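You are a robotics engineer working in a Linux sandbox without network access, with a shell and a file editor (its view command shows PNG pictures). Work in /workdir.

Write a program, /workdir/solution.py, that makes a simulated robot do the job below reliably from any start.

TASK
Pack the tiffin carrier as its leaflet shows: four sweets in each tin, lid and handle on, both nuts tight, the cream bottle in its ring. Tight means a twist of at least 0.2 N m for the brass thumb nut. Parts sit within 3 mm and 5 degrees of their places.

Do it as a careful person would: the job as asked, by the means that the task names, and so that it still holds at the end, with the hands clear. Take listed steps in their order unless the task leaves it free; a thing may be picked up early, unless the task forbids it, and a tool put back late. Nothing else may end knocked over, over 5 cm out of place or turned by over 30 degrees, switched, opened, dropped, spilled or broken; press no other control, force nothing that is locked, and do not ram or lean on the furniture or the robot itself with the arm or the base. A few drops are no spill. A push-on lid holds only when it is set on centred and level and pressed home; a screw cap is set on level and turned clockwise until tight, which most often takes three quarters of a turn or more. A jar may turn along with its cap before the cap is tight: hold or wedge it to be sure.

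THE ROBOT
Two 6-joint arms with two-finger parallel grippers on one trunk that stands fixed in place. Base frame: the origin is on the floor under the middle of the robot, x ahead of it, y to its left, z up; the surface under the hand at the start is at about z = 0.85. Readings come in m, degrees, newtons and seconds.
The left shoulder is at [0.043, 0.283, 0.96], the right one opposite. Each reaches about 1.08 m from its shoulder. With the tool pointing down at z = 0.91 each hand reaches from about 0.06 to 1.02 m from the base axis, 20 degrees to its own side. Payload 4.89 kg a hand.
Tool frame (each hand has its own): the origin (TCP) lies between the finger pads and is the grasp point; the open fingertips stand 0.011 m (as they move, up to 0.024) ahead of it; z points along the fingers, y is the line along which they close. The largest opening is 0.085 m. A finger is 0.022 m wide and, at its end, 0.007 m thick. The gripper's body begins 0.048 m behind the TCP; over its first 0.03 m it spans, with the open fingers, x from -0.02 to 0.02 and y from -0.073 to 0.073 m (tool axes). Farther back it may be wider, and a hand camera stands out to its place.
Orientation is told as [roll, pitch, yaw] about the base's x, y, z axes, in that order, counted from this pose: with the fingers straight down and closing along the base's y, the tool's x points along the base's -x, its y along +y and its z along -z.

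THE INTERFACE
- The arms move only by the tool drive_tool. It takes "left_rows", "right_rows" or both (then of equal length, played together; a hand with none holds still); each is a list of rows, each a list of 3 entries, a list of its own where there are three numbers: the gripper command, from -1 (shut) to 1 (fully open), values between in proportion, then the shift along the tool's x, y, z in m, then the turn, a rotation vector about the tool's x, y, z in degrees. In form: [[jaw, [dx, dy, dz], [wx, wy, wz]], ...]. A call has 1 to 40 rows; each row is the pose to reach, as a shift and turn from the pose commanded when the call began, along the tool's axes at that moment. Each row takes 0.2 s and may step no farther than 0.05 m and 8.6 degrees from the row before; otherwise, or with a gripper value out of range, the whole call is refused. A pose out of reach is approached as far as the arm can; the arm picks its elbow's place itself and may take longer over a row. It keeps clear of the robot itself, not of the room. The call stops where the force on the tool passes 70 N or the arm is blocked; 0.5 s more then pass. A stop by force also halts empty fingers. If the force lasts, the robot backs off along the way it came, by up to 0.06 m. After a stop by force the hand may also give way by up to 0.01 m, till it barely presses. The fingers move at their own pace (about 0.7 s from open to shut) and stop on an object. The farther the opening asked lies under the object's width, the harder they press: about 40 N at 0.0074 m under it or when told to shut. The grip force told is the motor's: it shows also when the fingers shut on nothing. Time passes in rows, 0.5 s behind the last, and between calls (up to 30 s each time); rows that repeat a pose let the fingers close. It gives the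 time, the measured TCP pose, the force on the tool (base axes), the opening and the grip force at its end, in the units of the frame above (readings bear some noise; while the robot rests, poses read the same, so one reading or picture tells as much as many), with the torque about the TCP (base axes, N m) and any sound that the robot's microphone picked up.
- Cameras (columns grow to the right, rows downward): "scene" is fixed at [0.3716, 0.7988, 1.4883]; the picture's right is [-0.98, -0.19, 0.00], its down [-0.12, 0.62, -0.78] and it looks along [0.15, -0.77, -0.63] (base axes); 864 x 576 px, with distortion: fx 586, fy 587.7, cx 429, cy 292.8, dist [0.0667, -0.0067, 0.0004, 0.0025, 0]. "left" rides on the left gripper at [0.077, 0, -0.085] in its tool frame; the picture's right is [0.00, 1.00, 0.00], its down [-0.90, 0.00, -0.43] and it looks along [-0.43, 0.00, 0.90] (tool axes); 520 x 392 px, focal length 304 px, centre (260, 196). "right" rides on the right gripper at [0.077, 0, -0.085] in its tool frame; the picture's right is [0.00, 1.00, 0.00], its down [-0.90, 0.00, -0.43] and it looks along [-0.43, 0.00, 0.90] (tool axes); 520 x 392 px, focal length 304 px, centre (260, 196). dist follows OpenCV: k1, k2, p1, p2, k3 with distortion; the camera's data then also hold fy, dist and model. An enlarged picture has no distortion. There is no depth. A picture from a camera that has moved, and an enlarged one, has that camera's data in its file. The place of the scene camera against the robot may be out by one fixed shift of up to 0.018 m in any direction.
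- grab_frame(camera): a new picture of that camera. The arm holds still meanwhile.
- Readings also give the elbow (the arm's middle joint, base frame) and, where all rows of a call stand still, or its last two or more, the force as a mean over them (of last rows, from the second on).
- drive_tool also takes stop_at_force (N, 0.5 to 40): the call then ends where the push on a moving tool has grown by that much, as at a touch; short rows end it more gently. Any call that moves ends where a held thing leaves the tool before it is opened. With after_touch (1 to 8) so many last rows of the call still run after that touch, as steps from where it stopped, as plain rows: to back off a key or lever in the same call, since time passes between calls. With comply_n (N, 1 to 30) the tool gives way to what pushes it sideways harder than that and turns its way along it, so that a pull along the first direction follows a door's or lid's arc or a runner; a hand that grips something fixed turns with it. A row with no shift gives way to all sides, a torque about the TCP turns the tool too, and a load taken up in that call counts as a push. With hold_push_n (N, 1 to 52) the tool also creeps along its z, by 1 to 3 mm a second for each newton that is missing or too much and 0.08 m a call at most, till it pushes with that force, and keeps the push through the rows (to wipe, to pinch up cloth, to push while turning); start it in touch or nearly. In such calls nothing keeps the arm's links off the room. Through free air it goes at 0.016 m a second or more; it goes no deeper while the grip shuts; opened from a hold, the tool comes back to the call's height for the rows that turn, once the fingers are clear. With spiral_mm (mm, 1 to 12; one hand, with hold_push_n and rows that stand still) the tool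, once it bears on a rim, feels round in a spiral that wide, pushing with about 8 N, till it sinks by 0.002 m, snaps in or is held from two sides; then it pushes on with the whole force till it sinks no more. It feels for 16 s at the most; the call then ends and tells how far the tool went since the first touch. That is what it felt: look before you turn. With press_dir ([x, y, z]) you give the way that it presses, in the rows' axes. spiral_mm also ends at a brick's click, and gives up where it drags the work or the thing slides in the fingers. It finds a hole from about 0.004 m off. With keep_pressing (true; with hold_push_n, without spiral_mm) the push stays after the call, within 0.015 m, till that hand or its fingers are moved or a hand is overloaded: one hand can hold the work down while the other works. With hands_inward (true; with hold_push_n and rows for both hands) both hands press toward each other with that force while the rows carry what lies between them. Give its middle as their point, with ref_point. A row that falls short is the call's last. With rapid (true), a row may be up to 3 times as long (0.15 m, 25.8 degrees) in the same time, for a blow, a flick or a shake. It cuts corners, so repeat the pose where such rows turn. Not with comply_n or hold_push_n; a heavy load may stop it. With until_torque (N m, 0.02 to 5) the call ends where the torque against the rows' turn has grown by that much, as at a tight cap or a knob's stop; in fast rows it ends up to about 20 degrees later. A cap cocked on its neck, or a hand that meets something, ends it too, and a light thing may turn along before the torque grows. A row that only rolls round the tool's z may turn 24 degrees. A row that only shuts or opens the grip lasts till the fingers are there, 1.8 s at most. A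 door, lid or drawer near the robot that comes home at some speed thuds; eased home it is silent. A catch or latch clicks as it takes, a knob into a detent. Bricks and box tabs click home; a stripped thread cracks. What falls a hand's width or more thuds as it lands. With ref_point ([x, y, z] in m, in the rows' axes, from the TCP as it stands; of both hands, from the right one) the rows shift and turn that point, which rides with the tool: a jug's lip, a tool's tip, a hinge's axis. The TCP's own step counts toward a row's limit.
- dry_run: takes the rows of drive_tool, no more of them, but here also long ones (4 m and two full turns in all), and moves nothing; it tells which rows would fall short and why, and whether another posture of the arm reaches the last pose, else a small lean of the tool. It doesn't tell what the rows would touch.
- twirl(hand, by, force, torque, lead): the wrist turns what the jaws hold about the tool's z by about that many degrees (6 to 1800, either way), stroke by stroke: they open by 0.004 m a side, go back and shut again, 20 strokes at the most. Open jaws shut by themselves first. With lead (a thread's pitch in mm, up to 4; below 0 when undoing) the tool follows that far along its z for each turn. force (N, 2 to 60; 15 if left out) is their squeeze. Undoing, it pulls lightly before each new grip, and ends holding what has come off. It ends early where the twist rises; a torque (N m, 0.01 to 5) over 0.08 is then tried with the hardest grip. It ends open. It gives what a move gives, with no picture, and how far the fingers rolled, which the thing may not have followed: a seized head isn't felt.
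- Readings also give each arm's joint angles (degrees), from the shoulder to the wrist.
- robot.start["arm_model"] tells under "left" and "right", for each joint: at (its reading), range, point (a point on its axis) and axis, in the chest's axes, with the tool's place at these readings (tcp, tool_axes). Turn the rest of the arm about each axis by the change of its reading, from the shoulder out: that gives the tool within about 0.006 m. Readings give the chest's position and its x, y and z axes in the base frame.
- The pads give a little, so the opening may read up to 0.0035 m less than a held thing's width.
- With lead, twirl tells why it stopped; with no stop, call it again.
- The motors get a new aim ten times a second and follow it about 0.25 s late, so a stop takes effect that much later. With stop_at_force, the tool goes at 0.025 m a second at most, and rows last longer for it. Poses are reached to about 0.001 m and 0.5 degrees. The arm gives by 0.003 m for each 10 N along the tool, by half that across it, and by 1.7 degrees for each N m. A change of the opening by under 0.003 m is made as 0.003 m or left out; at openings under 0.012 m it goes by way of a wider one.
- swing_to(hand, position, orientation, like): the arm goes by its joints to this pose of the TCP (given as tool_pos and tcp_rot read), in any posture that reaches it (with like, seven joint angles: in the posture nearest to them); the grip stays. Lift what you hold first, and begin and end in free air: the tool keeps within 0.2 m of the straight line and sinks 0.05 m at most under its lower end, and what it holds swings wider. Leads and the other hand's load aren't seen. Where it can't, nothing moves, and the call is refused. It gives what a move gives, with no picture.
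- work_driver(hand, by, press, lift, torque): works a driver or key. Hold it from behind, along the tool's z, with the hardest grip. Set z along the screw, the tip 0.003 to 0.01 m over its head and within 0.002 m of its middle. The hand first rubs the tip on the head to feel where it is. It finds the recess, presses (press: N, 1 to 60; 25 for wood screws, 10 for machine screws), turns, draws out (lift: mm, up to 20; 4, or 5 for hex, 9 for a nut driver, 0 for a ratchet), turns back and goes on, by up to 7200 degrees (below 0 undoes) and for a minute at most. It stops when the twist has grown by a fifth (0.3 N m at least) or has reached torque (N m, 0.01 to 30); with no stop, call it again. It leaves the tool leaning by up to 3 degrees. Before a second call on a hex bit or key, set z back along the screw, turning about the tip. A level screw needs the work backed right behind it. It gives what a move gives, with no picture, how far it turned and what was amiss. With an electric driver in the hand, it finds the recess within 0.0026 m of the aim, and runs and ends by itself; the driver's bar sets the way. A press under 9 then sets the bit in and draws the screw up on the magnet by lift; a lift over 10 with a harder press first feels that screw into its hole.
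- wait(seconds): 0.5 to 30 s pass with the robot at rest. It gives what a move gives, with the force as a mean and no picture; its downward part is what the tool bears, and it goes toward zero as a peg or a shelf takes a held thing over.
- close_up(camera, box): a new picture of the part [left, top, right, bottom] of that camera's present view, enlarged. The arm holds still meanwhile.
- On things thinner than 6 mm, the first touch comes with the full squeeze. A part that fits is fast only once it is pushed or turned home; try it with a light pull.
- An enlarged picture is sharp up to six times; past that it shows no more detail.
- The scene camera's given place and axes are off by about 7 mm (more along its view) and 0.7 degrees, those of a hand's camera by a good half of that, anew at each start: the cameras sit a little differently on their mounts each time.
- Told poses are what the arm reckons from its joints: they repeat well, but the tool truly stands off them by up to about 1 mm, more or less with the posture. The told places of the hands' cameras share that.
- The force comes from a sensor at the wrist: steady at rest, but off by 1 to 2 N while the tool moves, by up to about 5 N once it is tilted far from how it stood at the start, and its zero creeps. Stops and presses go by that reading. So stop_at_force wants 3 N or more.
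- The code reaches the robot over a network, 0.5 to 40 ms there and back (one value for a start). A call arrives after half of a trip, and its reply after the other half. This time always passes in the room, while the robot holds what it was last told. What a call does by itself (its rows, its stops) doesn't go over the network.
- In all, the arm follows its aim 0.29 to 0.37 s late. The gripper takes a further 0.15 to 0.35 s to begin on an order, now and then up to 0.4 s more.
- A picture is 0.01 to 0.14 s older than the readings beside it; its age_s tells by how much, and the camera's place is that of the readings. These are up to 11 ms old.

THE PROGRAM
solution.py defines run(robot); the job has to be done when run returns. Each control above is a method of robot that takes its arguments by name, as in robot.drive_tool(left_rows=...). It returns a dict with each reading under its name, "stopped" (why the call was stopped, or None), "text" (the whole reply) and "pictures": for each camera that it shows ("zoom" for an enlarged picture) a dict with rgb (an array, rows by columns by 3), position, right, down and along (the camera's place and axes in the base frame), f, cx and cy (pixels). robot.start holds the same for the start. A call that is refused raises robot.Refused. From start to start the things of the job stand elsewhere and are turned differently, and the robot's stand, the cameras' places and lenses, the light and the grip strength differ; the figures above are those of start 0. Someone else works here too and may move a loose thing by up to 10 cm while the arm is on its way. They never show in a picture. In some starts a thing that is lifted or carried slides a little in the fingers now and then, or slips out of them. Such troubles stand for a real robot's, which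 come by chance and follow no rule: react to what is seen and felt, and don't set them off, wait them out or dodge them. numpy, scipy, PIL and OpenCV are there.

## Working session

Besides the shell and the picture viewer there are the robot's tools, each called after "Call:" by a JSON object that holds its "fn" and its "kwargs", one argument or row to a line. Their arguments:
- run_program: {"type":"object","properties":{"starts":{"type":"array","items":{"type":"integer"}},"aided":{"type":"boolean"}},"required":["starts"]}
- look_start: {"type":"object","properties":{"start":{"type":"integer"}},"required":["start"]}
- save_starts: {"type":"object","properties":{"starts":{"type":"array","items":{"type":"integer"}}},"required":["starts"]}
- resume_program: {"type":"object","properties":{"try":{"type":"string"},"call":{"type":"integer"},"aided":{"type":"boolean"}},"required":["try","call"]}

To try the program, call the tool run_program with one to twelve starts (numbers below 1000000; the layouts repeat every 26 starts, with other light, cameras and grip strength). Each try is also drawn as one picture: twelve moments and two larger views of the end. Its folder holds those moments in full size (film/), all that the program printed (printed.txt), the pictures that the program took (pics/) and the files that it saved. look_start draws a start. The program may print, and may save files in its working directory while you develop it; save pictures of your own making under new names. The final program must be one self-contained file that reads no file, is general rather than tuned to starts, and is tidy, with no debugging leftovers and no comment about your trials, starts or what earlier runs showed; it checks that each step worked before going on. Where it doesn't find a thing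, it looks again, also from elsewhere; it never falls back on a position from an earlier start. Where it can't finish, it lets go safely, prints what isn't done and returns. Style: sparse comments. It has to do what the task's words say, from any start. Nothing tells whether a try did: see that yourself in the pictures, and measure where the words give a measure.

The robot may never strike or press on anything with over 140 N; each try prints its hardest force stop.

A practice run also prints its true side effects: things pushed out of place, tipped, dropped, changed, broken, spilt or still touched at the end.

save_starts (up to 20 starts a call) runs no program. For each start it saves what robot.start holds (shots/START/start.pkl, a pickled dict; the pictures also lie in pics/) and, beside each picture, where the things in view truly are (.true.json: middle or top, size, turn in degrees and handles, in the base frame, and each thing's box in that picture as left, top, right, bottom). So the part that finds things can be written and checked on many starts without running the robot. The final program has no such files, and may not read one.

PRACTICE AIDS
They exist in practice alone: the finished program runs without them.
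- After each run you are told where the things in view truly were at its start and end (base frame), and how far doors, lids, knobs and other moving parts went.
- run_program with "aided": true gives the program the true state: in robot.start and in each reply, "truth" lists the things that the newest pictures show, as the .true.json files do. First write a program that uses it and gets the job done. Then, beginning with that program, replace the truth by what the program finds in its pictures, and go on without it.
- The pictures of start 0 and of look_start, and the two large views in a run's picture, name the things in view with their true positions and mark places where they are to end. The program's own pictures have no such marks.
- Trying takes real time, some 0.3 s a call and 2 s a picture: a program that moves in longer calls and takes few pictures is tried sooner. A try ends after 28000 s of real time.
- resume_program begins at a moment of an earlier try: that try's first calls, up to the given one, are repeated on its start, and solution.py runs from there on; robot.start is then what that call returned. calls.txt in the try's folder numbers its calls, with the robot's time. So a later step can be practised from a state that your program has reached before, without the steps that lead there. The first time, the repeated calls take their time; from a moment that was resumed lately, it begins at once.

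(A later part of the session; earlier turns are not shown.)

```bash
cd /workdir; wc -l src/*; cat src/50_job*
```

```text
  142 src/00_head.py
  193 src/10_shapes.py
  303 src/20_vision.py
  201 src/25_parts.py
  233 src/30_arm.py
  279 src/40_cell.py
  511 src/50_job.py
 1862 total


# ---------------------------------------------------------------- handling

DETOUR = 100
PATIENCE = 14
SNUG, TIGHT = 0.1, (0.3, 0.25, 0.22)
NUDGES = [0, 0] + [1.1 * MM * heading(yaw) for yaw in (0, 180, 60, 240, 120, 300)]


def all_round(pose, step=5):
    return [pose.spun(yaw) for yaw in range(0, 360, step)]


class Handler(Cell):
    """Finds, takes and sets down loose things."""

    def __init__(self, robot):
        super().__init__(robot)
        self.misses, self.refused = collections.Counter(), robot.Refused

    def tightness(self, arm, pose, opening, obstacles):
        """A penalty for lack of room, at this pose and on the way up from it."""
        low = pose(corners(gripper_boxes(opening)))
        if (low[:, 2] < np.where(self.board.inset(low) > -2 * MM, BOARD, TABLE) + 2.5 * MM).any():
            return np.inf
        least = ROOMY
        starts = [pose, pose.backed(0.04)] if tilt_of(-pose.axis) > 2 else [pose]
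        for rise, start in itertools.product(np.arange(0, self.carrier.height + 0.03 - pose.p[2], 0.025), starts):
            least = min(least, arm.clearance(start.raised(rise), opening, obstacles))
            if least < 1.2 * MM:
                return np.inf
        return 12 * np.log(ROOMY / least)

    def best_seat(self, arm, load, hold, seats, rise):
        """Of the poses (in base axes) that the load may take, the one that suits the arm best, with its cost."""
        obstacles, to_tool = self.obstacles(seats[0].p), load.pose.inverse()
        options = [(arm.effort((seat @ to_tool).raised(rise)) + arm.effort(seat @ to_tool) / 4, seat) for seat in seats]
        return cheapest(options, lambda seat: self.tightness(arm, seat @ to_tool, self.release_opening(load.kind, hold), obstacles),
                        lambda seat: arm.manages(seat @ to_tool))

    @staticmethod
    def release_opening(kind, hold):
        return hold.width + (5 if kind.small else 12) * MM

    def best_hold(self, arm, thing, seats, rise):
        obstacles = self.obstacles(thing.middle, without=thing)

        def penalty(hold):
            tight = self.tightness(arm, hold.pose, hold.open, obstacles)
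            if thing.kind.small or tight == np.inf:
                return tight
            load = Thing(thing.kind, hold.pose.inverse() @ thing.pose)
            return tight + min(self.best_seat(arm, load, hold, seats, rise)[0], DETOUR)

        options = [(hold.cost + arm.effort(hold.pose.backed(0.05)), hold) for hold in thing.kind.holds(thing.pose)]
        cost, hold = cheapest(options, penalty, lambda hold: arm.manages(hold.pose))
        if thing.kind.small:
            cost += min(DETOUR, *(arm.effort(Pose(seat.p + (rise + 0.03) * UP, DOWN)) for seat in seats[::len(seats) // 2]))
        return cost, hold

    def inspect(self, arm, thing):
        """Looks closely at a thing and corrects what is known of it. Returns whether it is there."""
        views = self.circle_round(arm, thing.middle, thing.kind.radius + 25 * MM, without=thing)
        if thing.kind.small:
            found = identify(thing.pose.p, views, self.stances(thing.pose.p), reach=12 * MM)
            thing.kind, thing.pose, thing.score = found.kind, found.pose, found.score
            return thing.score > 0.27
        thing.pose, thing.score = fit_large(thing.kind.shape, thing.pose, views, (4, 4, 2, 2, 2, 5))
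        return thing.score > 0.5

    def sure(self, kind):
        return [thing for thing in self.loose if thing.kind is kind and thing.score > LIKELY]

    def candidates(self, kind):
        """What to take, as (thing, kind): things of this kind, else what crowds them, else things that may be of it."""
        sure = sorted(self.sure(kind), key=lambda thing: thing.pose.tilt - 20 * thing.score)
        crowd = [(min(norm((thing.middle - other.middle) * LEVEL) for other in sure), thing)
                 for thing in self.loose if sure and thing.kind.small and thing.kind is not kind and thing.score > LIKELY]
        doubtful = [thing for thing in self.loose if kind.small and thing.score <= LIKELY]
        doubtful.sort(key=lambda thing: -thing.score - 0.1 * (thing.kind is kind))
        return ([(thing, kind) for thing in sure]
                + [(thing, thing.kind) for distance, thing in sorted(crowd, key=lambda entry: entry[0]) if distance < 0.1]
                + [(thing, kind) for thing in doubtful[:6]])

    def seek(self, candidates, seats, rise):
        """The first candidate that proves to be of its kind and can be taken, with the arm and the hold for it."""
        for thing, kind in candidates:
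            plans = [(self.best_hold(arm, thing, seats, rise)[0], arm) for arm in self.arms]
            cost, arm = min(plans, key=lambda plan: plan[0])
            if cost == np.inf:
                arm = self.nearer_arm(thing.middle)
            expected = thing.score > LIKELY
            if expected and not kind.soft:
                self.carrier.measure(self.sight_carrier(arm))
            if not self.inspect(arm, thing):
                self.loose.remove(thing)
                if expected:
                    raise Trouble(f'the {kind.name} is no longer there')
            elif thing.kind is kind:
                for taker in sorted(self.arms, key=lambda each: self.best_hold(each, thing, seats, rise)[0] - 25 * (each is arm)):
                    self.park(taker.other)
                    hold = self.best_hold(taker, thing, seats, rise)[1]
                    if hold:
                        return taker, thing, hold
        raise Trouble('the next part was not found where it can be taken')

    def nearer_arm(self, point):
        return min(self.arms, key=lambda arm: norm(arm.base - point) + 0.05 * arm.parked)

    def sight_carrier(self, arm, count=3):
        top = self.carrier.top_pose
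        target = vec(*top.p[:2], (top.p[2] + BOARD + ROD_TOP) / 2)
        views = []
        for back, side in ((0.13, 0.09), (0.06, 0), (0.13, -0.09))[::3 - count or 1]:
            if self.view_from(arm, target, vec(target[0] - back, target[1] + side * arm.sign, self.carrier.height + 0.17)):
                views.append(arm.look_at(target, 0.115))
        return views

    def close_in(self, arm, thing, hold):
        """Brings the open fingers round a thing, aiming by a last look. Returns where the thing was seen."""
        kind = thing.kind
        self.go(arm, hold.pose.backed(0.04), hold.open)
        view = arm.look_at(thing.middle, kind.radius + 12 * MM)
        if kind.small:
            found = best_guess(kind, [(thing.pose, 1, (1.5, 1.5, 0.3, 0.3, 0.3, 0.3))], [view], lattice(4 * MM))
            pose, there = found.pose, found.score > 0.14
        else:
            pose, share = fit(kind.shape, thing.pose, [view], (1.5, 1.5, 0.5, 0.3, 0.3, 1), (3, 1.5, 0.8))
            there = share > 0.4
        if not there:
            raise Trouble(f'the {kind.name} is no longer there')
        goal = pose @ thing.pose.inverse() @ hold.pose
        if goal.backed(0.04).gap(arm.pose)[0] > 0.8 * MM:
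            arm.move(goal.backed(0.03))
        if arm.touch(goal) and goal.gap(arm.pose)[0] > 3 * MM:
            arm.move(goal.backed(0.04))
            raise Trouble(f'the fingers met something at the {kind.name}')
        return pose

    def pick(self, arm, thing, hold):
        kind, pose = thing.kind, self.close_in(arm, thing, hold)
        self.loose.remove(thing)
        arm.take(kind, pose, hold, 0.25 * MM * min(self.misses[kind], 2))
        arm.move(arm.lowered_to_reach(arm.aim.raised(0.06), arm.aim.p[2] + 0.02), step=0.02)
        try:
            arm.regard_load()
        except Trouble:
            self.misses[kind] += 1
            raise

    def let_go(self, arm):
        """Opens the fingers a little and draws them back. Returns the thing as it was left."""
        thing = Thing(arm.load.kind, arm.pose @ arm.load.pose)
        arm.grip(max(self.release_opening(thing.kind, arm.hold), arm.opening + 4 * MM))
        arm.load = None
        arm.move(arm.aim.backed(0.04), step=0.015)
        return thing

    def free_spots(self, arm, radius):
        cells = GRID[::5, ::5].reshape(-1, 3) + BOARD * UP
        cells = cells[self.board.inset(cells) > 75 * MM]
        taken = np.vstack([self.carrier.body] + [thing.body for thing in self.loose])
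        space = cKDTree(taken[:, :2]).query(cells[:, :2])[0] - radius
        merit = np.minimum(space, 0.05) - 0.08 * norm(cells - self.board.pose(vec(-0.05, -0.05 * arm.sign, 0)))
        spots = []
        for k in np.argsort(-merit):
            if space[k] > 8 * MM and all(norm(cells[k] - spot) > 0.05 for spot in spots) and len(spots) < 6:
                spots.append(cells[k])
        return spots

    def resting_places(self, arm):
        """Lists of poses for the load: upright on a free spot, else lying ready to be stood up, else as it was found."""
        kind, stances = arm.load.kind, [[UP]]
        if kind.small:
            stances += [[turn(heading(yaw) * tilt) @ UP for yaw in range(0, 360, 30)] for tilt in range(5, kind.steady + 1, 5)]
            stances += [[turn(vec(tilt, 0, 0)) @ UP for tilt in (slope, -slope)] for slope in (86, 94, 100)]
        for axes, lift, spot in itertools.product(stances, (0, 3 * MM, 6 * MM), self.free_spots(arm, kind.radius)):
            poses = [Pose(spot + UP * (lift + (kind.shape.depth(axis) if kind.small else 0)), turn(lean_of(axis))) for axis in axes]
            yield [q for pose in poses for q in all_round(pose, 15)]
        yield [arm.origin]

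    def set_aside(self, arm):
        seats = (self.best_seat(arm, arm.load, arm.hold, poses, 0.05)[1] for poses in self.resting_places(arm))
        seat = next(filter(None, seats), None)
        if seat is None:
            raise Trouble(f'there is no room to set the {arm.load.kind.name} down')
        self.go(arm, (seat @ arm.load.pose.inverse()).raised(0.03))
        with contextlib.suppress(Trouble):
            arm.regard_load()
        self.lower_load(arm, seat @ arm.load.pose.inverse())

    def lower_load(self, arm, tool):
        """Lowers the load, straight through this pose of the tool, until something bears it, and lets go."""
        bottom = tool(arm.load.body)[:, 2].min()
        arm.touch(tool.raised(min(BOARD - bottom, 0) - MM), step=3 * MM)
        self.loose.append(self.let_go(arm))

    def empty_hands(self):
        for arm in self.arms:
            if arm.load and not arm.empty():
                self.set_aside(arm)
            arm.load = None


# ---------------------------------------------------------------- the job

class Packer(Handler):
    def next_step(self):
        """The part that the leaflet asks for next, the poses it may end in, the height to come from and how to put it there."""
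        carrier = self.carrier
        count = len(carrier.layers) - 1
        if carrier.free_slots:
            return carrier.filling, all_round(self.slot_pose(carrier.free_slots[0])), 45 * MM, self.put_sweet
        if count < 5:
            kind = (TINS + [COVER, YOKE])[count]
            return kind, all_round(carrier.pose.raised(kind.seat), 180), ROD_TOP + 8 * MM - kind.eyelet - kind.seat, self.put_layer
        if carrier.bare_rods:
            seats = [q for side in carrier.bare_rods for q in all_round(self.nut_pose(side), 15)]
            return THUMB_NUT, seats, 15 * MM, self.put_nut
        return CREAM, all_round(self.bottle_pose(), 15), 35 * MM, self.put_bottle

    def slot_pose(self, slot):
        return self.carrier.top_pose @ Pose(vec(*slot, 9) * MM + UP * self.carrier.filling.shape.height / 2)

    def nut_pose(self, side):
        return self.carrier.pose @ Pose([side * ROD, 0, ROD_TOP + NUT.height / 2])

    def bottle_pose(self):
        return self.carrier.pose @ Pose(vec(0, 92.3, 7.5) * MM + UP * BOTTLE.height / 2)

    def advance(self):
        """Packs the next part, or brings it or whatever lies in its way to a better place."""
        if not self.carrier.bare_rods and not self.carrier.tight:
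            return self.tighten_nuts()
        kind, seats, rise, _ = self.next_step()
        strays = [thing for thing in self.loose if thing.score > POSSIBLE and self.carrier.carries(thing)]
        if strays and not self.inspect(self.nearer_arm(strays[0].middle), strays[0]):
            return self.loose.remove(strays[0])
        arm, thing, hold = self.seek([(stray, stray.kind) for stray in strays[:1]] or self.candidates(kind), seats, rise)
        self.pick(arm, thing, hold)
        _, seats, rise, put = self.next_step()
        ready = thing.kind is kind and not (kind.small and (thing.pose.tilt > 4 or not arm.holds_squarely()))
        seat = self.best_seat(arm, arm.load, hold, seats, rise)[1] if ready and not strays else None
        if seat is None:
            self.set_aside(arm)
        else:
            put(arm, seat, rise)

    def recover(self):
        """Empties the hands and looks everything over again; a part that is missed may have landed in its place."""
        self.empty_hands()
        self.survey()
        kind, arm = self.next_step()[0], self.nearer_arm(self.carrier.pose.p)
        if self.carrier.top.kind is YOKE:
            self.check_nuts(arm)
        if len(self.sure(kind)) < len(self.carrier.free_slots):
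            self.check_sweets(arm, SLOTS)
        if not self.sure(kind):
            with contextlib.suppress(Trouble):
                if kind is CREAM:
                    self.check_bottle(arm)
                elif not kind.small:
                    self.check_layer(arm, kind)

    def missing(self):
        carrier = self.carrier
        layers = (TINS + [COVER, YOKE])[len(carrier.layers) - 1:]
        sweets = len(carrier.free_slots) + 4 * sum(kind in TINS for kind in layers)
        return ([kind.name for kind in layers] + ['sweet'] * sweets + ['nut'] * len(carrier.bare_rods)
                + ['tightening'] * (not carrier.tight) + [CREAM.name] * (carrier.bottle is None))

    def work(self):
        """Goes on as long as the job gets nearer to its end."""
        fewest, stalled, unsure = np.inf, 0, True
        while self.missing() and stalled < PATIENCE:
            try:
                if not all(arm.calibrated for arm in self.arms):
                    self.prepare()
                if unsure:
                    self.recover()
                unsure = False
                if self.missing():
                    self.advance()
            except (Trouble, self.refused) as trouble:
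                print('Looking again:', trouble)
                unsure = True
            stalled = 0 if len(self.missing()) < fewest else stalled + 1
            fewest = min(fewest, len(self.missing()))

    def retire(self):
        with contextlib.suppress(Trouble, self.refused):
            self.empty_hands()
        for arm in self.arms:
            with contextlib.suppress(Trouble, self.refused):
                if arm.load:
                    self.lower_load(arm, arm.aim)
            with contextlib.suppress(Trouble, self.refused):
                self.park(arm)

    def guide(self, arm, seat):
        """A function that gives the tool's pose for the load at a height over its seat, as both were last seen."""
        local = self.carrier.pose.inverse() @ seat
        return lambda height, shift=0: (self.carrier.pose @ local).raised(height).shifted(shift) @ arm.load.pose.inverse()

    def put_layer(self, arm, seat, rise):
        carrier, kind, tool = self.carrier, arm.load.kind, self.guide(arm, seat)
        self.go(arm, arm.lowered_to_reach(tool(rise + 20 * MM), tool(rise).p[2]))
        for shift in NUDGES:
            arm.regard_load()
            view = arm.look_at(carrier.pose(UP * 0.12), 0.15)
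            if view.sees(carrier.top_pose(carrier.outline().table[:, :3])).mean() > 0.12:
                carrier.measure([view], (1, 1, 0.3, 0.1, 0.1, 0.3), 0.3)
            arm.move(tool(rise, shift))
            if not arm.touch(tool(rise - 17 * MM, shift), step=2 * MM):
                break
            arm.move(tool(rise, shift))
        else:
            raise Trouble(f'the {kind.name} does not go on the rods')
        for shift in NUDGES[:2] + NUDGES:
            if not arm.touch(tool(-6 * MM, shift), force=5):
                raise Trouble(f'nothing bears the {kind.name}')
            if arm.pose.p[2] > tool(2 * MM).p[2]:
                arm.regard_load()
            height = (arm.pose @ arm.load.pose).p[2] - seat.p[2]
            if height < 2 * MM:
                break
            arm.move(tool(height + 2 * MM, shift))
        if height > 10 * MM:
            raise Trouble(f'the {kind.name} sticks on the rods')
        self.let_go(arm)
        self.check_layer(arm, kind)

    def check_layer(self, arm, kind):
        """Counts a layer as packed if it is seen on its seat, and else as loose."""
        carrier, views = self.carrier, self.sight_carrier(arm)
        seat = carrier.pose.raised(kind.seat)
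        pose, share = fit(kind.shape, seat, views, (2, 2, 3, 2, 2, 2), (5, 2.5, 1.2))
        if share < 0.45:
            raise Trouble(f'the {kind.name} is not on the carrier')
        if abs(pose.p[2] - seat.p[2]) > 2.5 * MM or pose.tilt > 2.5:
            self.loose.append(Thing(kind, pose))
        else:
            carrier.layers.append(Thing(kind, carrier.pose.inverse() @ pose))
            carrier.sweets = {}
            carrier.measure(views)

    def put_sweet(self, arm, seat, rise):
        carrier, kind = self.carrier, arm.load.kind
        local = carrier.top_pose.inverse() @ seat

        def tool(height):
            return (carrier.top_pose @ local).raised(height) @ arm.load.pose.inverse()

        self.go(arm, arm.lowered_to_reach(tool(0).at_height(carrier.height + 0.05), tool(rise).p[2]))
        for height in (25 * MM, 12 * MM):
            arm.regard_load()
            carrier.measure([arm.look_at(carrier.top_pose(UP * 0.03), 0.08)], (2, 2, 0.3, 0.1, 0.1, 1))
            arm.move(tool(height), step=0.03)
        arm.touch(tool(0.5 * MM), step=2 * MM)
        self.let_go(arm)
        carrier.sweets[carrier.free_slots[0]] = Thing(kind, local)
        self.check_sweets(arm, list(carrier.sweets))

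    def check_sweets(self, arm, slots):
        """Notes which of these rings hold an upright sweet. If one does not, looks for a sweet adrift in the tin."""
        carrier, views = self.carrier, []
        kind, target = carrier.filling, carrier.top_pose(UP * 0.025)
        for back, side in ((0.02, 0.04), (0.08, -0.04)):
            if self.view_from(arm, target, vec(target[0] - back, target[1] - side * arm.sign, carrier.height + 0.12)):
                views.append(arm.look_at(target, 0.07))
        carrier.measure(views, (2, 2, 0.5, 0.2, 0.2, 1))
        carrier.sweets = {}
        for slot in slots:
            seat = self.slot_pose(slot)
            found = best_guess(kind, [(seat, 1, (2, 2, 1.5, 5, 5, 0.1))], views, lattice(4 * MM))
            in_ring = norm((found.pose.p - seat.p) * LEVEL) < 3 * MM and found.pose.tilt < 7
            if found.score > POSSIBLE and in_ring and topped(found, views):
                carrier.sweets[slot] = Thing(kind, carrier.top_pose.inverse() @ seat)
        if len(carrier.sweets) < len(slots):
            views = [view.without(carrier.top_pose(sweet.body) for sweet in carrier.sweets.values()) for view in views]
            spots = [self.slot_pose(slot).p for slot in carrier.free_slots + [(0, 0)]]
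            found = [identify(spot, views, self.stances(spot), [kind], 16 * MM) for spot in spots]
            found = [thing for thing in found if thing.score > POSSIBLE and (thing.pose.tilt > 13 or topped(thing, views))]
            self.loose += sorted(found, key=lambda thing: -thing.score)[:1]

    @staticmethod
    def enters(arm, tool):
        """Lowers a nut onto its rod, feeling for the hole if need be. Returns whether it came to rest on the thread."""
        arm.move(tool(4 * MM))
        met, entered = arm.touch(tool(-13 * MM), force=8, step=1.5 * MM), tool(-5.5 * MM).p[2]
        if met and arm.pose.p[2] > entered:
            arm.feel_for_hole()
        return met and arm.pose.p[2] < entered

    def put_nut(self, arm, seat, rise):
        """Runs a nut down until it nearly bears; tightened alone, it would lever the lid up."""
        carrier, tool = self.carrier, self.guide(arm, seat)
        side = int(np.sign(carrier.pose.local(seat.p)[0]))
        self.go(arm, arm.lowered_to_reach(tool(0.05), tool(rise).p[2]))
        for _ in range(4):
            arm.regard_load()
            carrier.measure([arm.look_at(carrier.pose(vec(side * 0.04, 0, 0.17)), 0.11)], (2, 2, 0.3, 0.1, 0.1, 1), 0.3)
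            arm.move(arm.lowered_to_reach(tool(rise + 10 * MM), tool(rise).p[2]))
            arm.regard_load()
            view = arm.look_at(carrier.pose(vec(side * ROD, 0, 0.17)), 0.025)
            carrier.pose, _ = fit(rods_outline(165, [side]), carrier.pose, [view], (1, 1, 0.2, 0.01, 0.01, 0.01), (3, 1.5, 1))
            if self.enters(arm, tool):
                break
            arm.move(arm.lowered_to_reach(tool(0.05), tool(rise).p[2]))
        else:
            raise Trouble('the nut does not go on the rod')
        arm.twirl(1700, SNUG)
        self.let_go(arm)
        carrier.nuts[side] = Thing(THUMB_NUT, Pose([side * ROD, 0, NUT_SEAT + NUT.height / 2]))
        self.check_nuts(arm)
        if side not in carrier.nuts:
            raise Trouble('the nut is not on its rod')

    def check_nuts(self, arm):
        """Notes which rods bear a nut, and how high it sits."""
        carrier, views = self.carrier, self.sight_carrier(arm)
        carrier.measure(views, (4, 4, 1.5, 1, 1, 5))
        for side in (1, -1):
            guess = self.nut_pose(side).raised(NUT_SEAT - ROD_TOP), 1, (1.5, 1.5, 3, 1, 1, 0.1)
            found = best_guess(THUMB_NUT, [guess], views, np.outer(np.arange(-4, 9, 2) * MM, UP))
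            carrier.nuts[side] = Thing(THUMB_NUT, carrier.pose.inverse() @ found.pose)
            if found.score < 0.2:
                del carrier.nuts[side]
                carrier.tight = False

    def close_in_on_nut(self, arm, side, lean):
        """Brings the open fingers round a nut on its rod, with the hand leaning outwards."""
        nut = Thing(THUMB_NUT, Pose(self.carrier.pose(self.carrier.nuts[side].pose.p)))
        across = self.carrier.pose.R[:, 1] * side
        approach = turn(across * lean) @ -UP
        closings = [across] if lean else map(heading, range(0, 360, 10))
        holds = [Hold(pinch(nut.pose.p, closing, approach, (8 if lean else 3) * MM, 27 * MM), 27, 11, 0, 0) for closing in closings]
        self.close_in(arm, nut, min(holds, key=lambda hold: arm.effort(hold.pose.backed(0.05))))

    @contextlib.contextmanager
    def steadied(self, arm, side):
        """Keeps the carrier from turning, with the fingers loosely round one nut."""
        self.close_in_on_nut(arm, side, 45)
        arm.grip(30.5 * MM)
        arm.move(arm.aim.shifted(self.carrier.pose.R[:, 1] * side * 2 * MM))
        arm.steadying = True
        try:
            yield
        finally:
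            arm.steadying = False
            arm.grip(38 * MM)
            arm.move(arm.aim.backed(0.04), step=0.015)

    def turn_nut(self, side, angle, torques):
        """Returns whether the nut resisted one of these torques; weak fingers slip before they reach the higher ones."""
        arm = max(self.arms, key=lambda arm: arm.sign * side * self.carrier.pose.R[1, 0])
        with self.steadied(arm.other, -side):
            self.close_in_on_nut(arm, side, 0)
            met = any(arm.twirl(angle, torque) for torque in torques)
            arm.move(arm.aim.backed(0.04), step=0.015)
        self.check_nuts(arm)
        return met

    def tighten_nuts(self):
        """Tightens the nuts in turn, gently at first, until both have held twice; one may ease the other."""
        carrier, firm = self.carrier, 0
        order = sorted(carrier.nuts, key=lambda side: -carrier.nuts[side].pose.p[2])
        for (angle, torques), side in zip([(1700, [SNUG])] * 2 + [(120, TIGHT)] * 8, itertools.cycle(order)):
            firm = firm + 1 if self.turn_nut(side, angle, torques) and torques is TIGHT else 0
            if firm == 4 or carrier.bare_rods:
                break
        gaps = [nut.pose.p[2] - NUT.height / 2 - NUT_SEAT for nut in carrier.nuts.values()]
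        carrier.tight = firm >= len(gaps) == 2 and max(gaps) < 2.5 * MM and carrier.top.pose.tilt < 2.5
        if not carrier.tight:
            raise Trouble('the nuts are not tight')

    def put_bottle(self, arm, seat, rise):
        carrier, tool = self.carrier, self.guide(arm, seat)
        self.go(arm, arm.lowered_to_reach(tool(0.19), tool(rise).p[2]))
        for height in (rise + 15 * MM, rise):
            arm.regard_load()
            view = arm.look_at(carrier.pose(vec(0, 92.3, 25) * MM), 0.04)
            carrier.pose, share = fit(Outline(BOTTLE_RING), carrier.pose, [view], (2, 2, 0.3, 0.01, 0.01, 0.01))
            if share < 0.4:
                raise Trouble('the ring is not where it was')
            arm.move(tool(height), step=0.03)
        for shift in NUDGES[1:]:
            arm.move(tool(28 * MM, shift))
            arm.touch(tool(-6 * MM, shift), step=3 * MM)
            if arm.pose.p[2] < tool(6 * MM).p[2]:
                break
        else:
            raise Trouble('the bottle does not go into its ring')
        self.let_go(arm)
        self.check_bottle(arm)

    def check_bottle(self, arm):
        seat = self.bottle_pose()
        found = best_guess(CREAM, [(seat, 1, (2, 2, 3, 3, 3, 0.1))], self.circle_round(arm, seat.p, 0.06), lattice(2 * MM))
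        if found.score < 0.2 or norm(found.pose.p - seat.p) > 4 * MM:
            raise Trouble('the bottle is not in its ring')
        self.carrier.bottle = Thing(CREAM, self.carrier.pose.inverse() @ found.pose)


def run(robot):
    packer = Packer(robot)
    packer.work()
    packer.retire()
    missing = collections.Counter(packer.missing())
    print('Not done: ' + ', '.join(f'{count} x {name}' for name, count in missing.items()) if missing else 'The carrier is packed.')
```

```bash
cd /workdir; cat src/30_arm*; cat dev/raw.sh; cat dev/grips.py
```

```text
# ---------------------------------------------------------------- arms

ROOMY = 15 * MM


def room(boxes, pose, points):
    """The least distance, up to ROOMY, from the points to boxes that ride with pose."""
    local = pose.local(points)
    low, high = boxes[:, ::2], boxes[:, 1::2]
    local = local[((local > low.min(0) - ROOMY) & (local < high.max(0) + ROOMY)).all(1), None]
    return norm(np.maximum(np.maximum(low - local, local - high), 0)).min(initial=ROOMY)


class Arm:
    """One arm with its gripper and camera. load is the thing it holds, posed in the tool frame."""

    def __init__(self, robot, side):
        self.robot, self.side = robot, side
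        self.sign = 1 if side == 'left' else -1
        self.base = vec(*robot.start['chest position']) + robot.start['arm_model'][side]['point'][0]
        self.focal = robot.start['pictures'][side]['f']
        self.home = Pose([0.4, 0.47 * self.sign, 1.15], DOWN)
        self.fix, self.calibrated = np.zeros(6), False
        self.read(robot.start)
        self.aim = self.pose
        self.opening, self.steadying = 85 * MM, False
        self.other = self.load = self.hold = self.origin = self.gripped = self.bias = None

    def read(self, reply):
        def get(name):
            return np.array(reply[f'{self.side}_{name}'], float)
        if f'{self.side}_tool_pos' in reply:
            self.pose = Pose(get('tool_pos'), Rotation.from_euler('xyz', get('tcp_rot'), degrees=True).as_matrix() @ DOWN)
            self.force, self.torque = get('force'), get('ft_torque')
            self.width, self.squeeze = float(get('grip_width')), float(get('finger_force'))
        return reply

    @property
    def parked(self):
        return self.aim.gap(self.home)[0] < 0.02

    def azimuth(self, pose):
        reach = (pose.backed(0.242).p - self.base)[:2]
        return bearing(reach) - np.degrees(np.arcsin(min(0.133 / norm(reach), 1)))

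    def wrist(self, pose):
        """The middles of the two wrist joints and of the forearm's end."""
        across = heading(self.azimuth(pose) + 90)
        outer = pose.backed(0.242).p
        inner = outer - 0.1 * unit(np.cross(pose.axis, across))
        return np.array([outer, inner, inner - 0.133 * across])

    def wrist_turn(self, pose):
        return wrap(yaw_and_lean(pose.R)[0] - self.azimuth(pose))

    def stretch(self, pose):
        """The share of the arm's length that this pose needs."""
        return norm(self.wrist(pose)[2] - self.base) / 0.817

    def reaches(self, pose):
        return (0.3 < self.stretch(pose) < 0.985 and abs(self.wrist_turn(pose)) < 165 and pose.p[0] > 0.27
                and pose.axis @ heading(self.azimuth(pose)) > -0.39 and tilt_of(-pose.axis) < 49)

    def effort(self, pose):
        """How awkward a pose is for this arm."""
        if not self.reaches(pose):
            return np.inf
        return abs(self.wrist_turn(pose)) / 25 + 200 * max(self.stretch(pose) - 0.88, 0) + 60 * max(-self.sign * pose.p[1], 0)

    def manages(self, pose):
        """Has the robot itself check a pose that lies near its body or at the end of its reach."""
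        if min(pose.p[0], *self.wrist(pose)[:, 0]) > 0.33 and self.stretch(pose) < 0.96 or not self.other.parked:
            return True
        poses = self.path([self.lowered_to_reach(pose.raised(0.1), pose.p[2])], 0.1)[::-3][::-1] + [pose]
        short = re.search(r'fall short: row ([\d, ]+)', self.robot.dry_run(**self.rows(poses))['text'])
        return not short or int(re.findall(r'\d+', short[1])[-1]) < len(poses) - 1

    def lowered_to_reach(self, pose, lowest):
        while self.stretch(pose) > 0.98 and pose.p[2] > lowest:
            pose = pose.at_height(max(pose.p[2] - 3 * MM, lowest))
        return pose

    def clearance(self, pose, opening, obstacles, load=None):
        wrist = min(norm(obstacles - joint).min() for joint in self.wrist(pose)) - 0.065
        return min(wrist, room(gripper_boxes(opening), pose, obstacles),
                   room(load.kind.boxes, pose @ load.pose, obstacles) if load else ROOMY)

    def droop(self, pose):
        """How far the hand and its load hang below the TCP."""
        points = np.vstack([corners(gripper_boxes(0))] + ([self.load.body] if self.load else []))
        return pose.p[2] - pose(points)[:, 2].min()

    def vantage(self, target, eye, lowest, yaw=0, aside=(0, 0)):
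        """A tool pose whose camera looks at the target from eye, or from as near to it as the arm reaches."""
        sight = unit(tool_axes(yaw) @ CAMERA_AXES @ vec(*aside, 1))
        for back in np.arange(0, 0.5, 0.01):
            point = eye + back * unit((vec(0.4, self.base[1], 0) - eye) * LEVEL)
            point[2] = max(eye[2] - back, min(eye[2], lowest + 0.09))
            R = turn_onto(sight, unit(target - point)) @ tool_axes(yaw)
            pose = Pose(point - R @ CAMERA_AT, R)
            pose = pose.at_height(max(pose.p[2], lowest))
            if self.reaches(pose):
                return pose
        return None

    def path(self, goals, step, start=None):
        """Poses through the goals; the tool turns the way round that the wrist allows."""
        poses, a = [], start or self.aim
        for b in goals:
            ends = [np.r_[q.p, self.azimuth(q) + self.wrist_turn(q), yaw_and_lean(q.R)[1]] for q in (a, b)]
            way = ends[1] - ends[0]
            count = int(max(norm(way[:3]) / step, np.hypot(way[3], norm(way[4:])) / 7.5)) + 1
            for s in ends[0] + np.arange(1, count + 1)[:, None] / count * way:
                poses.append(Pose(s[:3], tool_axes(s[3], s[4:])))
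            a = b
        return poses

    def track(self, goal, share):
        """Rows count from the commanded pose, which is not told: follow it, and let the readings pull on it."""
        distance, angle = goal.gap(self.pose)
        share = 1 if distance > 8 * MM or angle > 3 else share
        self.aim = Pose(goal.p + share * (self.pose.p - goal.p),
                        goal.R @ turn(share * turn_vector(goal.R.T @ self.pose.R)))

    def rows(self, poses):
        jaw, rows, last = float(np.clip(self.opening / 0.0425 - 1, -1, 1)), [], np.zeros(3)
        for pose in poses:
            short = turn_vector(self.aim.R.T @ pose.R)
            last = min(short, short - 360 * unit(short), key=lambda way: norm(way - last))
            rows.append([jaw, self.aim.local(pose.p).tolist(), last.tolist()])
        return {self.side + '_rows': rows}

    def play(self, poses, free=True, **options):
        """Drives through the poses. Returns why the motion was stopped, or None."""
        while poses:
            batch = list(itertools.takewhile(lambda q: self.aim.gap(q)[1] < 170, poses[:40]))
            reply = self.read(self.robot.drive_tool(**self.rows(batch), **options))
            if reply['stopped']:
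                self.aim = self.pose
                return reply['stopped']
            self.track(batch[-1], 0.3 * free)
            poses = poses[len(batch):]
            if poses and batch[-1].gap(self.aim)[0] > 8 * MM:
                return 'out of reach'
        return None

    def move(self, *goals, step=0.045):
        stopped = self.play(self.path(goals + goals[-1:], step))
        distance, angle = goals[-1].gap(self.pose)
        if stopped or distance > 6 * MM or angle > 3:
            raise Trouble(f'the {self.side} arm did not arrive ({stopped or "out of reach"})')

    def touch(self, goal, force=3, step=4 * MM):
        """Moves gently towards the goal. Returns whether something was met on the way."""
        met = bool(self.play(self.path([goal], step), stop_at_force=force))
        if self.load and self.empty():
            raise Trouble(f'the {self.load.kind.name} has slipped')
        return met

    def feel_for_hole(self):
        self.play([self.aim] * 2, hold_push_n=8, spiral_mm=2.5)
        self.aim = self.pose

    def grip(self, opening):
        self.opening = opening
        for _ in range(3):
            if not self.play([self.aim] * 5, free=False):
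                break

    def twirl(self, angle, torque):
        """Screws down what lies between the jaws. Returns whether they met the torque."""
        rolled, stopped = 0, None
        for _ in range(4):
            if angle - rolled > 20 and not stopped:
                reply = self.read(self.robot.twirl(hand=self.side, by=angle - rolled, force=15, torque=torque, lead=PITCH / MM))
                rolled, stopped = rolled + abs(reply.get('fingers rolled', 0)), reply['stopped']
        self.aim, self.opening = self.pose, max(self.width, 39 * MM)
        return 'torque asked' in (stopped or '')

    def empty(self):
        """Whether the load is plainly gone; a soft one is too yielding to tell by the opening."""
        return not self.load.kind.soft and self.width < self.opening + 0.8 * MM

    def holds_squarely(self):
        return abs(self.load.pose.p[0]) < 3 * MM and self.load.pose.tilt > 176

    def look(self, box=None):
        if box is None:
            picture = self.robot.grab_frame(camera=self.side)['pictures'][self.side]
        else:
            picture = self.robot.close_up(camera=self.side, box=[int(round(v)) for v in box])['pictures']['zoom']
        return View(picture, self.fix, self.width)

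    def look_at(self, point, radius, past_load=True):
        """An enlarged picture of what lies within radius of the point."""
        d = (self.pose @ MOUNT @ correction(self.fix)).local(point)
        half = PICTURE / 2 * np.clip(radius / max(d[2], 0.01) * self.focal / (PICTURE[1] / 2), 1 / 6, 1)
        middle = np.clip(PICTURE / 2 + self.focal * d[:2] / max(d[2], 0.01), half, PICTURE - half)
        view = self.look(np.r_[middle - half, middle + half])
        return view.without(map(self.pose @ self.load.pose, self.load.kind.solids)) if self.load and past_load else view

    def take(self, kind, pose, hold, tighter):
        self.hold, self.origin, self.load = hold, pose, Thing(kind, self.pose.inverse() @ pose)
        self.grip(max(hold.shut - tighter, 0))
        if kind.small:
            self.load.pose.p[1] = 0
            self.gripped = self.load.pose
            self.bias = self.load_seen()[0].p - self.gripped.p

    def load_seen(self):
        """The load's pose in the tool frame as a new picture shows it, and whether it shows there clearly."""
        kind, tool = self.load.kind, self.pose.R
        pose = self.pose @ (self.gripped if kind.small else self.load.pose)
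        view = self.look_at(pose(kind.middle), kind.radius + 10 * MM, past_load=False)
        if kind.small:
            slides = np.outer(np.arange(-4, 11, 2) * MM, tool[:, 2])
            found = best_guess(kind.squashed(tool[:, 1] @ pose.R, self.width), [(pose, 1, (0.4, 0.6, 3, 0.1, 0.1, 0.1))],
                               [view], slides, tool)
            return self.pose.inverse() @ found.pose, found.score > 0.15
        grip = self.pose(UP * 15 * MM)
        starts = [Pose(grip + R @ (pose.p - grip), R @ pose.R) for R in (turn(tool[:, 1] * pitch) for pitch in (0, -6, 6))]
        fits = [fit_large(kind.shape, start, [view], (3, 2, 3, 3, 3, 3), tool, 16) for start in starts]
        pose, share = max(fits, key=lambda entry: entry[1] + 0.04 * (entry is fits[0]))
        return self.pose.inverse() @ pose, share > 0.4

    def regard_load(self):
        """Measures how the load sits in the fingers now."""
        pose, clear = self.load_seen()
        if self.empty() or not clear:
            raise Trouble(f'the {self.load.kind.name} has slipped')
        self.load.pose = Pose(pose.p - self.bias, self.gripped.R) if self.load.kind.small else pose
#!/bin/bash
awk -v a=$2 -v b=$3 '{n=substr($1,2)+0} n>=a && n<=b' /workdir/runs/$1/log.txt | sed 's/ cpu .*//' | cut -c1-${4:-150}
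import re,glob,sys,numpy as np,collections
rows=[]
for f in sorted(glob.glob('/workdir/runs/02[3-9]*/log.txt')+glob.glob('/workdir/runs/0[3-9][0-9]*/log.txt')):
    if f.split('/')[3][:3] < (sys.argv[1] if len(sys.argv)>1 else '0'): continue
    kind=None; cur=None
    for l in open(f,errors='replace'):
        m=re.search(r'\[(\d+) \d+\] seek (\w+) (.*?) \(.* t([\d.]+) y.*lean \[(.*)\]',l)
        if m: kind=m[3]; cur=dict(run=f.split('/')[3],call=int(m[1]),kind=kind,side=m[2],tilt=float(m[4]),lean=np.linalg.norm([float(x) for x in m[5].split()]),grip=None,flick=0,reg=[],slip=False)
        if cur is None: continue
        if 'held thing left' in l and 'drive_tool' in l: cur['flick']+=1
        m=re.search(r'grip \w+ asked ([\d.]+) width ([\d.]+) squeeze ([-\d.]+)',l)
        if m and cur['grip'] is None: cur['grip']=tuple(map(float,m.groups())); rows.append(cur)
        elif m: cur=None; continue
        m=re.search(r'regard_load .*\((\S+) (\S+) (\S+) t.* w ([\d.]+) sq ([-\d.]+)',l)
        if m: cur['reg'].append(tuple(map(float,m.groups())))
        if 'trouble in regard' in l and not cur['slip']: cur['slip']=len(cur['reg'])+1
if __name__=='__main__':
  for kind in ('coconut pudding','golden yolk sweet','flower dumpling'):
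    R=[r for r in rows if r['kind']==kind]
    print(kind,len(R))
    for a in sorted({r['grip'][0] for r in R}):
        Q=[r for r in R if r['grip'][0]==a]
        w=np.array([r['grip'][1] for r in Q]); s=np.array([r['grip'][2] for r in Q])
        print('  ask',a,len(Q),'width',np.percentile(w,[0,10,50,90,100]).round(1),'sq',np.percentile(s,[0,10,50,90,100]).round(1),'slips',sum(bool(r['slip']) for r in Q),'flick',sum(bool(r['flick']) for r in Q))
    for r in R:
        if r['slip'] or r['flick']: print('     ',r['run'],r['call'],r['side'],'t%.0f l%.0f'%(r['tilt'],r['lean']),r['grip'],'flick',r['flick'],'slip',r['slip'],[(x[2],x[3],x[4]) for x in r['reg']])
```

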